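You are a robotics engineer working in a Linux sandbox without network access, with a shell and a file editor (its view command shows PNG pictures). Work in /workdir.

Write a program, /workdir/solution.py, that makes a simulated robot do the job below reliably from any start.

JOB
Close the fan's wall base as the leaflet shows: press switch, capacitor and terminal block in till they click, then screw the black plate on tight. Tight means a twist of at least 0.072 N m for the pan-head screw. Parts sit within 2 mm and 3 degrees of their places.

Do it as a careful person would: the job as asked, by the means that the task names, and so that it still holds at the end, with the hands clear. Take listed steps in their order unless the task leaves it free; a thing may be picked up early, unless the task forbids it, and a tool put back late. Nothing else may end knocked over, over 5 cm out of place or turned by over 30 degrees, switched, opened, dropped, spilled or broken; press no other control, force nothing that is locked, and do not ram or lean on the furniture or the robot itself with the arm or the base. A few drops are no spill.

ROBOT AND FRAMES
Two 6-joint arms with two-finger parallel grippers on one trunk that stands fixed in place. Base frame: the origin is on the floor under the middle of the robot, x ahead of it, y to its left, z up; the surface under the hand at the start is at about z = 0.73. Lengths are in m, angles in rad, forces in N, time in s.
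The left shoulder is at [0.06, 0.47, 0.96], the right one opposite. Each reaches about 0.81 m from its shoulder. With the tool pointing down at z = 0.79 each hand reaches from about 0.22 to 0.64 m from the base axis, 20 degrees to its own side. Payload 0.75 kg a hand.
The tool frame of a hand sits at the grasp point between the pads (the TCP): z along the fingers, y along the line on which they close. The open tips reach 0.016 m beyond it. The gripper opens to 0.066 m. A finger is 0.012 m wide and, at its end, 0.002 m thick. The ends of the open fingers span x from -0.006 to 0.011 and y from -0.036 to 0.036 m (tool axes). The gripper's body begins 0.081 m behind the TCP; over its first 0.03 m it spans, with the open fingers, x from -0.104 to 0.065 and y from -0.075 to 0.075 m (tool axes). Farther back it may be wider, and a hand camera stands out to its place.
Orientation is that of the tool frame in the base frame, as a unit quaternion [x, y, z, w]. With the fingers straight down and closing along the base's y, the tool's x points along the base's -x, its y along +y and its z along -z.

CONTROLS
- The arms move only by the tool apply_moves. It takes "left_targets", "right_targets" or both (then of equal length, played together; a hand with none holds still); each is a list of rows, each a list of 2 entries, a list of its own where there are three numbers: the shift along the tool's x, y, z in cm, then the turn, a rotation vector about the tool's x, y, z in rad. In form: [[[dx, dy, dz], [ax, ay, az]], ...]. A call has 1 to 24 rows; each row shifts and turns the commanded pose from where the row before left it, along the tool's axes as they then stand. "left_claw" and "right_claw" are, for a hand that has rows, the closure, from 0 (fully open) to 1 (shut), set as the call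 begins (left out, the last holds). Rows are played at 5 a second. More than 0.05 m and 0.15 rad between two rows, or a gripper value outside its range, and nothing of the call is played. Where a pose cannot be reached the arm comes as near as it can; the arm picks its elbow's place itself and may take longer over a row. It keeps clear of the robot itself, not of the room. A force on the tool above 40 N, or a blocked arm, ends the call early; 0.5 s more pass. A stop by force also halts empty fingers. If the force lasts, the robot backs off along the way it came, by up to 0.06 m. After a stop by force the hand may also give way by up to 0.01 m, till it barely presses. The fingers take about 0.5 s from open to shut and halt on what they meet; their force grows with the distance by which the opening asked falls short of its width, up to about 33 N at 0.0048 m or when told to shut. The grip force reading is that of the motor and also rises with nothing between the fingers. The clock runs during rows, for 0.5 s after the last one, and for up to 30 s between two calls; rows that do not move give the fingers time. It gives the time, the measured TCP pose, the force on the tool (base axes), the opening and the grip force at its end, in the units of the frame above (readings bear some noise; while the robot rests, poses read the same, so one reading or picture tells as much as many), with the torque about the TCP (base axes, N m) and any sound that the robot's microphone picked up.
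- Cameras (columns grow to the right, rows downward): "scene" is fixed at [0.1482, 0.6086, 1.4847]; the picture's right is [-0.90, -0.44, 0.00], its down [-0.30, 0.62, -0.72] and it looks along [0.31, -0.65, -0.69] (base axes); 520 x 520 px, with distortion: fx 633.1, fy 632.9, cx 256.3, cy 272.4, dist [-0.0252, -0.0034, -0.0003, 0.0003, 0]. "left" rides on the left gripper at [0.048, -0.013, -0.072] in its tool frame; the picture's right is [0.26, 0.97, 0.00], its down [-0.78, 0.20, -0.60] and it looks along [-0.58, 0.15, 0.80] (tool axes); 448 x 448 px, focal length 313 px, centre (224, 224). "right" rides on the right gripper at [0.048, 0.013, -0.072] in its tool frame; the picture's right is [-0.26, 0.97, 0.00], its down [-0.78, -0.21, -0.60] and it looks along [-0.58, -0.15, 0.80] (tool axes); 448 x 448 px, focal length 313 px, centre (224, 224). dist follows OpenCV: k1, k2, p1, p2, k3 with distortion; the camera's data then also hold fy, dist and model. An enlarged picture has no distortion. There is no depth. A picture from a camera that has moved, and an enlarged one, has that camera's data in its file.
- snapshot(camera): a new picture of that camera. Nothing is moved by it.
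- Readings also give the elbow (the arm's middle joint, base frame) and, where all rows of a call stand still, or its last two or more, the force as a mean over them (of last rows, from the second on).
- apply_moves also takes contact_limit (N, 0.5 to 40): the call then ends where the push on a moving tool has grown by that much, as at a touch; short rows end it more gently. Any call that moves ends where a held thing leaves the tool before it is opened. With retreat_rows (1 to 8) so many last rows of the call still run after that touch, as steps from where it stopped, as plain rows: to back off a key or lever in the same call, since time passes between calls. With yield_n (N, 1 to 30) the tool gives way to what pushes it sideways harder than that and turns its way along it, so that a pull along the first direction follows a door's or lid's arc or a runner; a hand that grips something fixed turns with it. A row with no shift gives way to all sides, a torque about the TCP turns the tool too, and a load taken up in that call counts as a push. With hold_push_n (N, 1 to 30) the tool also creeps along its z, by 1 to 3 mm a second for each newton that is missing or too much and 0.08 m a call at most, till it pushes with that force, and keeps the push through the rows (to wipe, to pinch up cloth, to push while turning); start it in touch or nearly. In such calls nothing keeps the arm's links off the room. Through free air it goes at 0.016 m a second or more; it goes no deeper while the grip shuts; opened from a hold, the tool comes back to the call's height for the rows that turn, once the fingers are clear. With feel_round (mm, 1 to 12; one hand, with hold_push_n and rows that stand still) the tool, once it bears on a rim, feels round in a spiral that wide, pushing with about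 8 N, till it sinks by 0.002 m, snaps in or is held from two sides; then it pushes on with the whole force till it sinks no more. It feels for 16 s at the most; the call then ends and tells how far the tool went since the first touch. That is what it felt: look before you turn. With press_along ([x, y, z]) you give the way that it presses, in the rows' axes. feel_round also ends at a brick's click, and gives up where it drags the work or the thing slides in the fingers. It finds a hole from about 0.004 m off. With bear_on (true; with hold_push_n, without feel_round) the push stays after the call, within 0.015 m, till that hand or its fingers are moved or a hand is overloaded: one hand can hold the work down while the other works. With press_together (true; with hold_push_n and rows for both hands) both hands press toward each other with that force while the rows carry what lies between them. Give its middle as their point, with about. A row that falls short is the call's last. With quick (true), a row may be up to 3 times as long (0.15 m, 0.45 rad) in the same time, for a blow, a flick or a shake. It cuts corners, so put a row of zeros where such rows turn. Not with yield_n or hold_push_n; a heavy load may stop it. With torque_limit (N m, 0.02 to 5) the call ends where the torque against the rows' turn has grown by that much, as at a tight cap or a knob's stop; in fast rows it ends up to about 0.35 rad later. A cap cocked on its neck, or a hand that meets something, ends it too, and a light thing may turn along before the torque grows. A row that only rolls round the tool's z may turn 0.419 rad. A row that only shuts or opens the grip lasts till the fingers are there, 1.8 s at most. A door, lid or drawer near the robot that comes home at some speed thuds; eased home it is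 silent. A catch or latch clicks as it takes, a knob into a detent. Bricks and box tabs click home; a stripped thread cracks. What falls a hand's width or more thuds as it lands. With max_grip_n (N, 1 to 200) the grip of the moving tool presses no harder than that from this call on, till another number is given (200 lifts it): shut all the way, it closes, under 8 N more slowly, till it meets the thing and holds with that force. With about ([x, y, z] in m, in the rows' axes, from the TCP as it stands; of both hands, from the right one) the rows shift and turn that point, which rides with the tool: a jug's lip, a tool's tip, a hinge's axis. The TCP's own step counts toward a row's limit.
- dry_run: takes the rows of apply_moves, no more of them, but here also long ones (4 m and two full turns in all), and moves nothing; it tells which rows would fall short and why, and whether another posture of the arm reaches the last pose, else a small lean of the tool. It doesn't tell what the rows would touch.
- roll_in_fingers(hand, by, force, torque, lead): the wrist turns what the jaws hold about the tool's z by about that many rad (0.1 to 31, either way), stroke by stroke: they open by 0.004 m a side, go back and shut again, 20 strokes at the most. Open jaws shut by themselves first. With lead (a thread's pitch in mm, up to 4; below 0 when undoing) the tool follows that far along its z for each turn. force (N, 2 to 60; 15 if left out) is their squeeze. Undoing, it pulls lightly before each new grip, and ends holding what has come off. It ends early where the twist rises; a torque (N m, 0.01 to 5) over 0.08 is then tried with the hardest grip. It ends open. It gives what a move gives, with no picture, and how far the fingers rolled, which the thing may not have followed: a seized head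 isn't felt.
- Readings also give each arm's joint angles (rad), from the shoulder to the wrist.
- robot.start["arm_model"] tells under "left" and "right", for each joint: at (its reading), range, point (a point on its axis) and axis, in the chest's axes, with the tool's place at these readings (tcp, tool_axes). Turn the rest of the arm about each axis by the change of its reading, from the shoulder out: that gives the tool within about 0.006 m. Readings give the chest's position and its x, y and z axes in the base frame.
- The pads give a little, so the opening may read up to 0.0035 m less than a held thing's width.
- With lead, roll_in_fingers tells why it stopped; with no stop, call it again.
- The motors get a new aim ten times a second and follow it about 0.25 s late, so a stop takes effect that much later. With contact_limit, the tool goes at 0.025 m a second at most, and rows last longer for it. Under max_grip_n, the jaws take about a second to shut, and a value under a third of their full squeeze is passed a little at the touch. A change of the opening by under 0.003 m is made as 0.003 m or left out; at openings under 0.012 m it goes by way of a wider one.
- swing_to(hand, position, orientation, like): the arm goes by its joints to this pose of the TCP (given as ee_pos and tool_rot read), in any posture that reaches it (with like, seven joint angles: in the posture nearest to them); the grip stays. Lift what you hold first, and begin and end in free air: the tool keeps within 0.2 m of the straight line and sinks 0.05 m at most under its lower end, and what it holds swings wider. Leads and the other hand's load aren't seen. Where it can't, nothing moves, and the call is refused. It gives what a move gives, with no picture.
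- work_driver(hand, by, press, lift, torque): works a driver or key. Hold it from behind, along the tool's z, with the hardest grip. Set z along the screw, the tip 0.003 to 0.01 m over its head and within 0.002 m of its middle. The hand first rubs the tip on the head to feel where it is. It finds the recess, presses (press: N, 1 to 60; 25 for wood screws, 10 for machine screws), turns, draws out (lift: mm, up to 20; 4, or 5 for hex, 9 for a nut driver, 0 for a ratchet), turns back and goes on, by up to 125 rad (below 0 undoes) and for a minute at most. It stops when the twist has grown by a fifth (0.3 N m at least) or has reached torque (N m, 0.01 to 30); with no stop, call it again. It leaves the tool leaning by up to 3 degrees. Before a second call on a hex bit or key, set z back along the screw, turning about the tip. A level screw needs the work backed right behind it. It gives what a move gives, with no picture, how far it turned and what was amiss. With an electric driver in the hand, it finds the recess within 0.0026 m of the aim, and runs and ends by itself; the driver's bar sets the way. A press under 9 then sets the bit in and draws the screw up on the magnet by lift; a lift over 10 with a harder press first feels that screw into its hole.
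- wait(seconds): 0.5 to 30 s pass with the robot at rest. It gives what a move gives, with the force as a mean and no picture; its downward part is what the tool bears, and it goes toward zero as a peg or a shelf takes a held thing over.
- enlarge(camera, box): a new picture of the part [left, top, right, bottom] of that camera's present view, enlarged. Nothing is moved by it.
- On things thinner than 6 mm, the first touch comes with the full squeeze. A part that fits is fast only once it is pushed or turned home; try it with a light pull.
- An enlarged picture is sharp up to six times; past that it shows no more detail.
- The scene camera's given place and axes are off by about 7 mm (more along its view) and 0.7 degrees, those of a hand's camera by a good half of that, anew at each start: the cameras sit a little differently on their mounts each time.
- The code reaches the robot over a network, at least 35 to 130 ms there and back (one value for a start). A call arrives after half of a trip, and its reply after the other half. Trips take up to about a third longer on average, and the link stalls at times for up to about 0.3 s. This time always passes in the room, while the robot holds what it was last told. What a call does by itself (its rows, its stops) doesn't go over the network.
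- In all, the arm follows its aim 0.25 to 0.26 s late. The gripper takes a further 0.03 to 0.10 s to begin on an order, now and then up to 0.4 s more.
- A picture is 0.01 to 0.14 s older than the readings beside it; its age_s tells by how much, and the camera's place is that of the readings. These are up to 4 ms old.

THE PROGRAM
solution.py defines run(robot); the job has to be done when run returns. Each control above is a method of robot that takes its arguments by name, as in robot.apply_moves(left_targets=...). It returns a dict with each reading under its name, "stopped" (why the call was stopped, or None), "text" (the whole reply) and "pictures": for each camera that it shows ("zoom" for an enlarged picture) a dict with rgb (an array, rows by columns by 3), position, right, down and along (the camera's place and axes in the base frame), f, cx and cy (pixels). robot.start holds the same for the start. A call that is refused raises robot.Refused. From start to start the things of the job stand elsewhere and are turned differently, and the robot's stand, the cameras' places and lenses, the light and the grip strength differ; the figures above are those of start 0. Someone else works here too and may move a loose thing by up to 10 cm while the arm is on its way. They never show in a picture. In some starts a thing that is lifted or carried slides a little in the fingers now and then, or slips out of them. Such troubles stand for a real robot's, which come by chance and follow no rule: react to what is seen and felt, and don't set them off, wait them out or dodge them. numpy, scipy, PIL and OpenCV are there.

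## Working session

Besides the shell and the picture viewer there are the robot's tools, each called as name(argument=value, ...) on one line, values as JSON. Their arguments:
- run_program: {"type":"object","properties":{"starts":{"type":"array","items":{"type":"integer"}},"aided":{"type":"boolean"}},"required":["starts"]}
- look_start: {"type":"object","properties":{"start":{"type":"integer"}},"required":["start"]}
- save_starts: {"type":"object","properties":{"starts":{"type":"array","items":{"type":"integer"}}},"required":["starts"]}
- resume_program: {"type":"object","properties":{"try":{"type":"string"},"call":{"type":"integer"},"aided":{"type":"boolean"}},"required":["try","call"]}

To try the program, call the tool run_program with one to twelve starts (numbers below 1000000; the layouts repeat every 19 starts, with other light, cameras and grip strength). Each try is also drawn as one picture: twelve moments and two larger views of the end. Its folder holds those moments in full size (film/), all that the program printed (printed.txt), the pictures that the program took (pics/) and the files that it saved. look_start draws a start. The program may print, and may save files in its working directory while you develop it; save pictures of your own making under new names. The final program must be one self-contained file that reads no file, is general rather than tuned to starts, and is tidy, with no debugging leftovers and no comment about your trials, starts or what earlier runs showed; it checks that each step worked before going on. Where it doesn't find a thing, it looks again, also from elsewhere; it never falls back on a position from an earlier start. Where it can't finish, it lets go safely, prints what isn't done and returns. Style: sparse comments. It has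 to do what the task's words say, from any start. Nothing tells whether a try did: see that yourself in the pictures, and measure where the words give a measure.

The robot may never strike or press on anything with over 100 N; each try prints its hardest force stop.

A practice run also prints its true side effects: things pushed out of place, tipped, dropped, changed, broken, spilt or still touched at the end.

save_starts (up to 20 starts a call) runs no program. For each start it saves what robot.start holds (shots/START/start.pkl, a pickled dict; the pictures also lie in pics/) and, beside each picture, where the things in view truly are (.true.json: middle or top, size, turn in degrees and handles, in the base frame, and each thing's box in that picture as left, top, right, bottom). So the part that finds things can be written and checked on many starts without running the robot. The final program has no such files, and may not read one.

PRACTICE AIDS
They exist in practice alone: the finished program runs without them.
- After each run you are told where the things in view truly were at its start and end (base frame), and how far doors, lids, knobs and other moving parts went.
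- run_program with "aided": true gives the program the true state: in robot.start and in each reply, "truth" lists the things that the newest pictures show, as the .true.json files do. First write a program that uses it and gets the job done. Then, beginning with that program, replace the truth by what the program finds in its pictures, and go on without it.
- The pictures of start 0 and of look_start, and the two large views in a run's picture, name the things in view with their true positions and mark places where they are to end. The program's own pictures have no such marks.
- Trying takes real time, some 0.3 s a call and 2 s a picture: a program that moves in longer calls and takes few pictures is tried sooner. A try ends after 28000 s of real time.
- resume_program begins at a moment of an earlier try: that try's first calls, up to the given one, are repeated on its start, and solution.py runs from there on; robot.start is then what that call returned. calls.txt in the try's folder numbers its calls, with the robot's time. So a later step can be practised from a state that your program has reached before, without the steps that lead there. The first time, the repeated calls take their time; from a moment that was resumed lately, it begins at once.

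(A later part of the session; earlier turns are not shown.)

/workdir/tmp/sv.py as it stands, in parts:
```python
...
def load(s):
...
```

View /workdir/tmp/out.png

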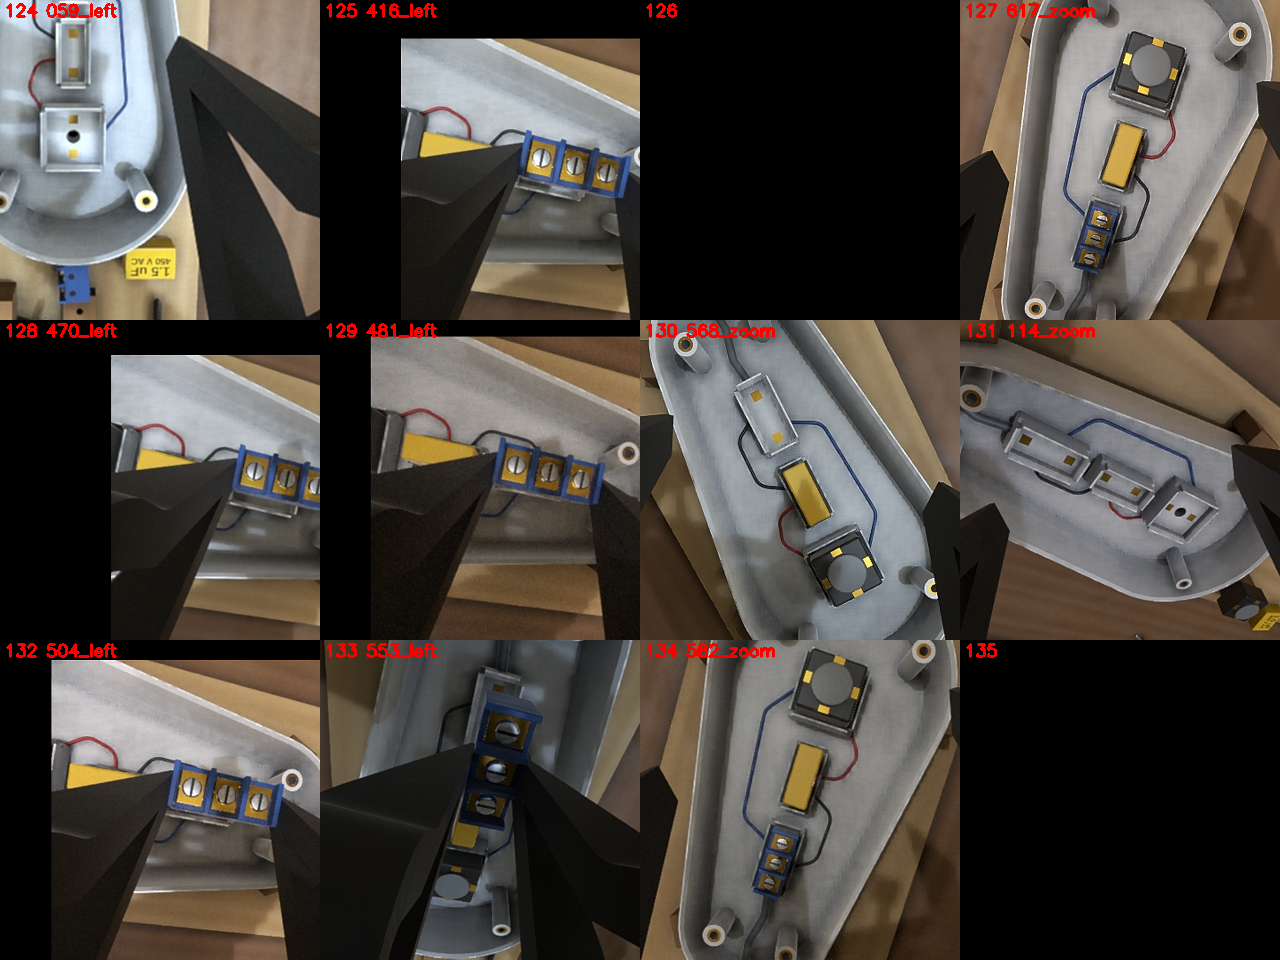

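View /workdir/tmp/out2.png

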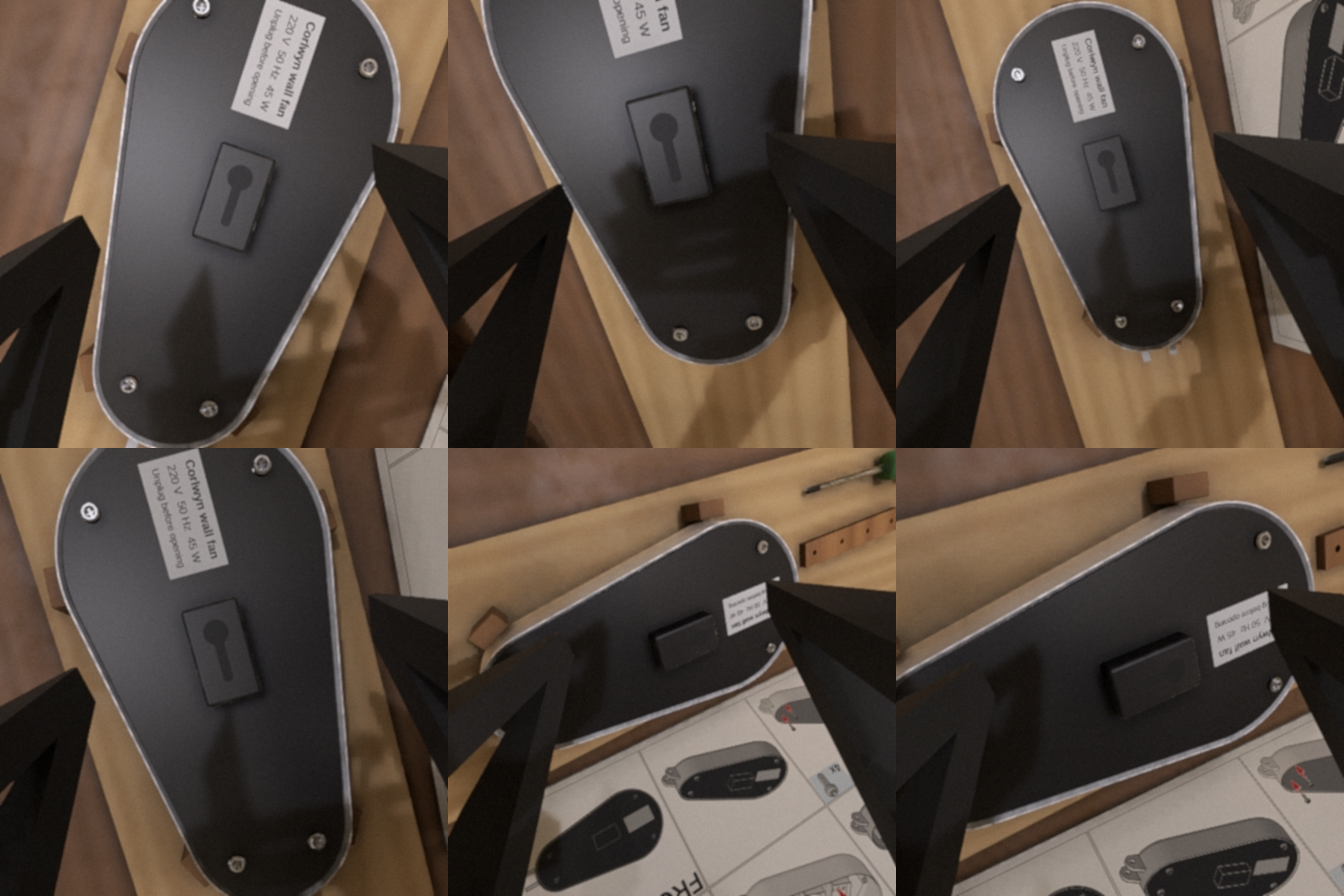

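```bash
cd /workdir && cat > tmp/t88.py <<'EOF'
import glob,json,cv2,numpy as np
tiles=[]
for s in range(124,136):
    fs=sorted(glob.glob(f'runs/072_start{s}/pics/*.png'),key=lambda f:int(f.split('/')[-1].split('_')[0]))
    num=lambda f:int(f.split('/')[-1].split('_')[0])
    c=np.zeros((320,320,3),np.uint8); name='none'
    for i,f in enumerate(fs):
        if num(f)<250 or not f.endswith('_right.png') or not fs[i+1].endswith('zoom.png'): continue
        d=json.load(open(fs[i+1][:-3]+'json')); p=np.array(d['position']); R=np.array([d['right'],d['down'],d['along']])
        ray=R.T@np.array([(224-d['cx'])/d['f'],(224-d['cy'])/d['f'],1]); x=p+ray*(0.78-p[2])/ray[2]
        if np.hypot(x[0]-.42,x[1]-.03)<.07:
            c=cv2.resize(cv2.imread(fs[i+1]),(320,320),interpolation=cv2.INTER_AREA); name=fs[i+1].split('/')[-1][:-4]; break
    cv2.putText(c,f'{s} {name}',(4,16),0,.55,(0,0,255),2); tiles.append(c)
cv2.imwrite('tmp/out.png',np.vstack([np.hstack(tiles[i:i+4]) for i in (0,4,8)]))
EOF
timeout 300 python tmp/t88.py
```

```text
(no output)
```

View /workdir/tmp/out.png

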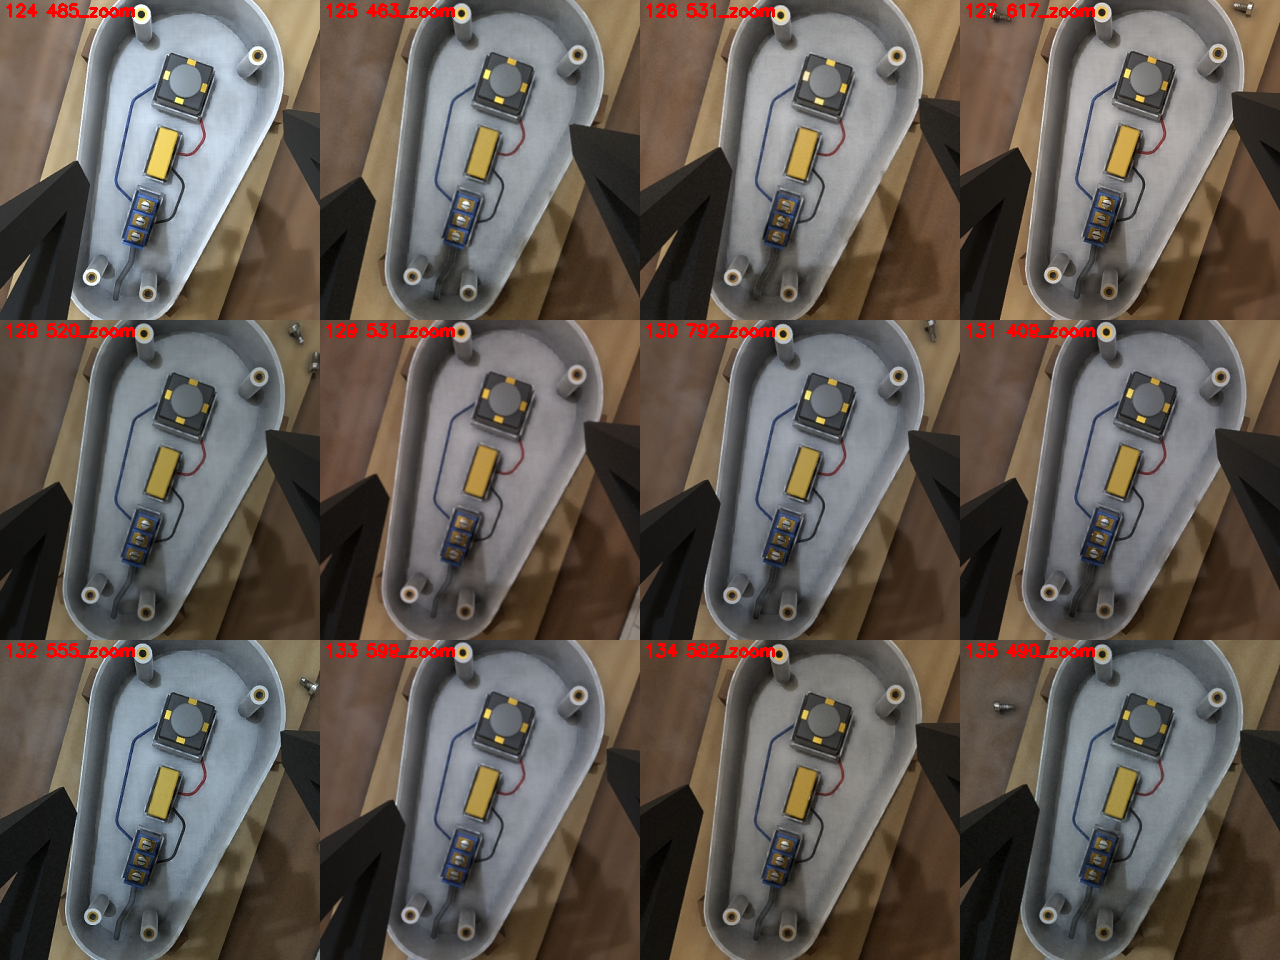

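```bash
cd /workdir && cmp solution.py runs/072_start135/solution.py && echo identical; grep -n "open(\|pickle\|truth\|dbg\|^import\|^from\|print(" solution.py | cut -c1-140; grep -n "#" solution.py | cut -c1-150
```

```text
identical
2:import itertools
3:import re
5:import cv2
6:import numpy as np
7:from scipy.linalg import block_diag
8:from scipy.spatial.transform import Rotation
2475:                print(f"{name}: {trouble}")
2484:            print("Not done:", ", ".join([name] + [later for later, _, _ in steps]))
2489:        print(f"Screw {BOSSES.index(boss) + 1} held a twist of about {held:.3f} N m: {verdict}")
24:# Geometry
124:# The arms
280:# Pictures
585:# The things of the job. The housing's frame lies on the table under the middle of its rim, y toward the wide end.
827:# What stands in the way
912:# The robot: moving, looking, and calibrating both arms on the housing
1318:# What lies where
1523:# Picking up and putting down
1528:# Where things may be put down for the left hand to take anew: a range of x, a range of y, and the handiest place in them
1768:# The plate, which the right arm handles. Its frame is the housing's once it is in place.
1977:# The screws: dropped into their holes by the left hand, then turned between the fingertips
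2253:# The job
```

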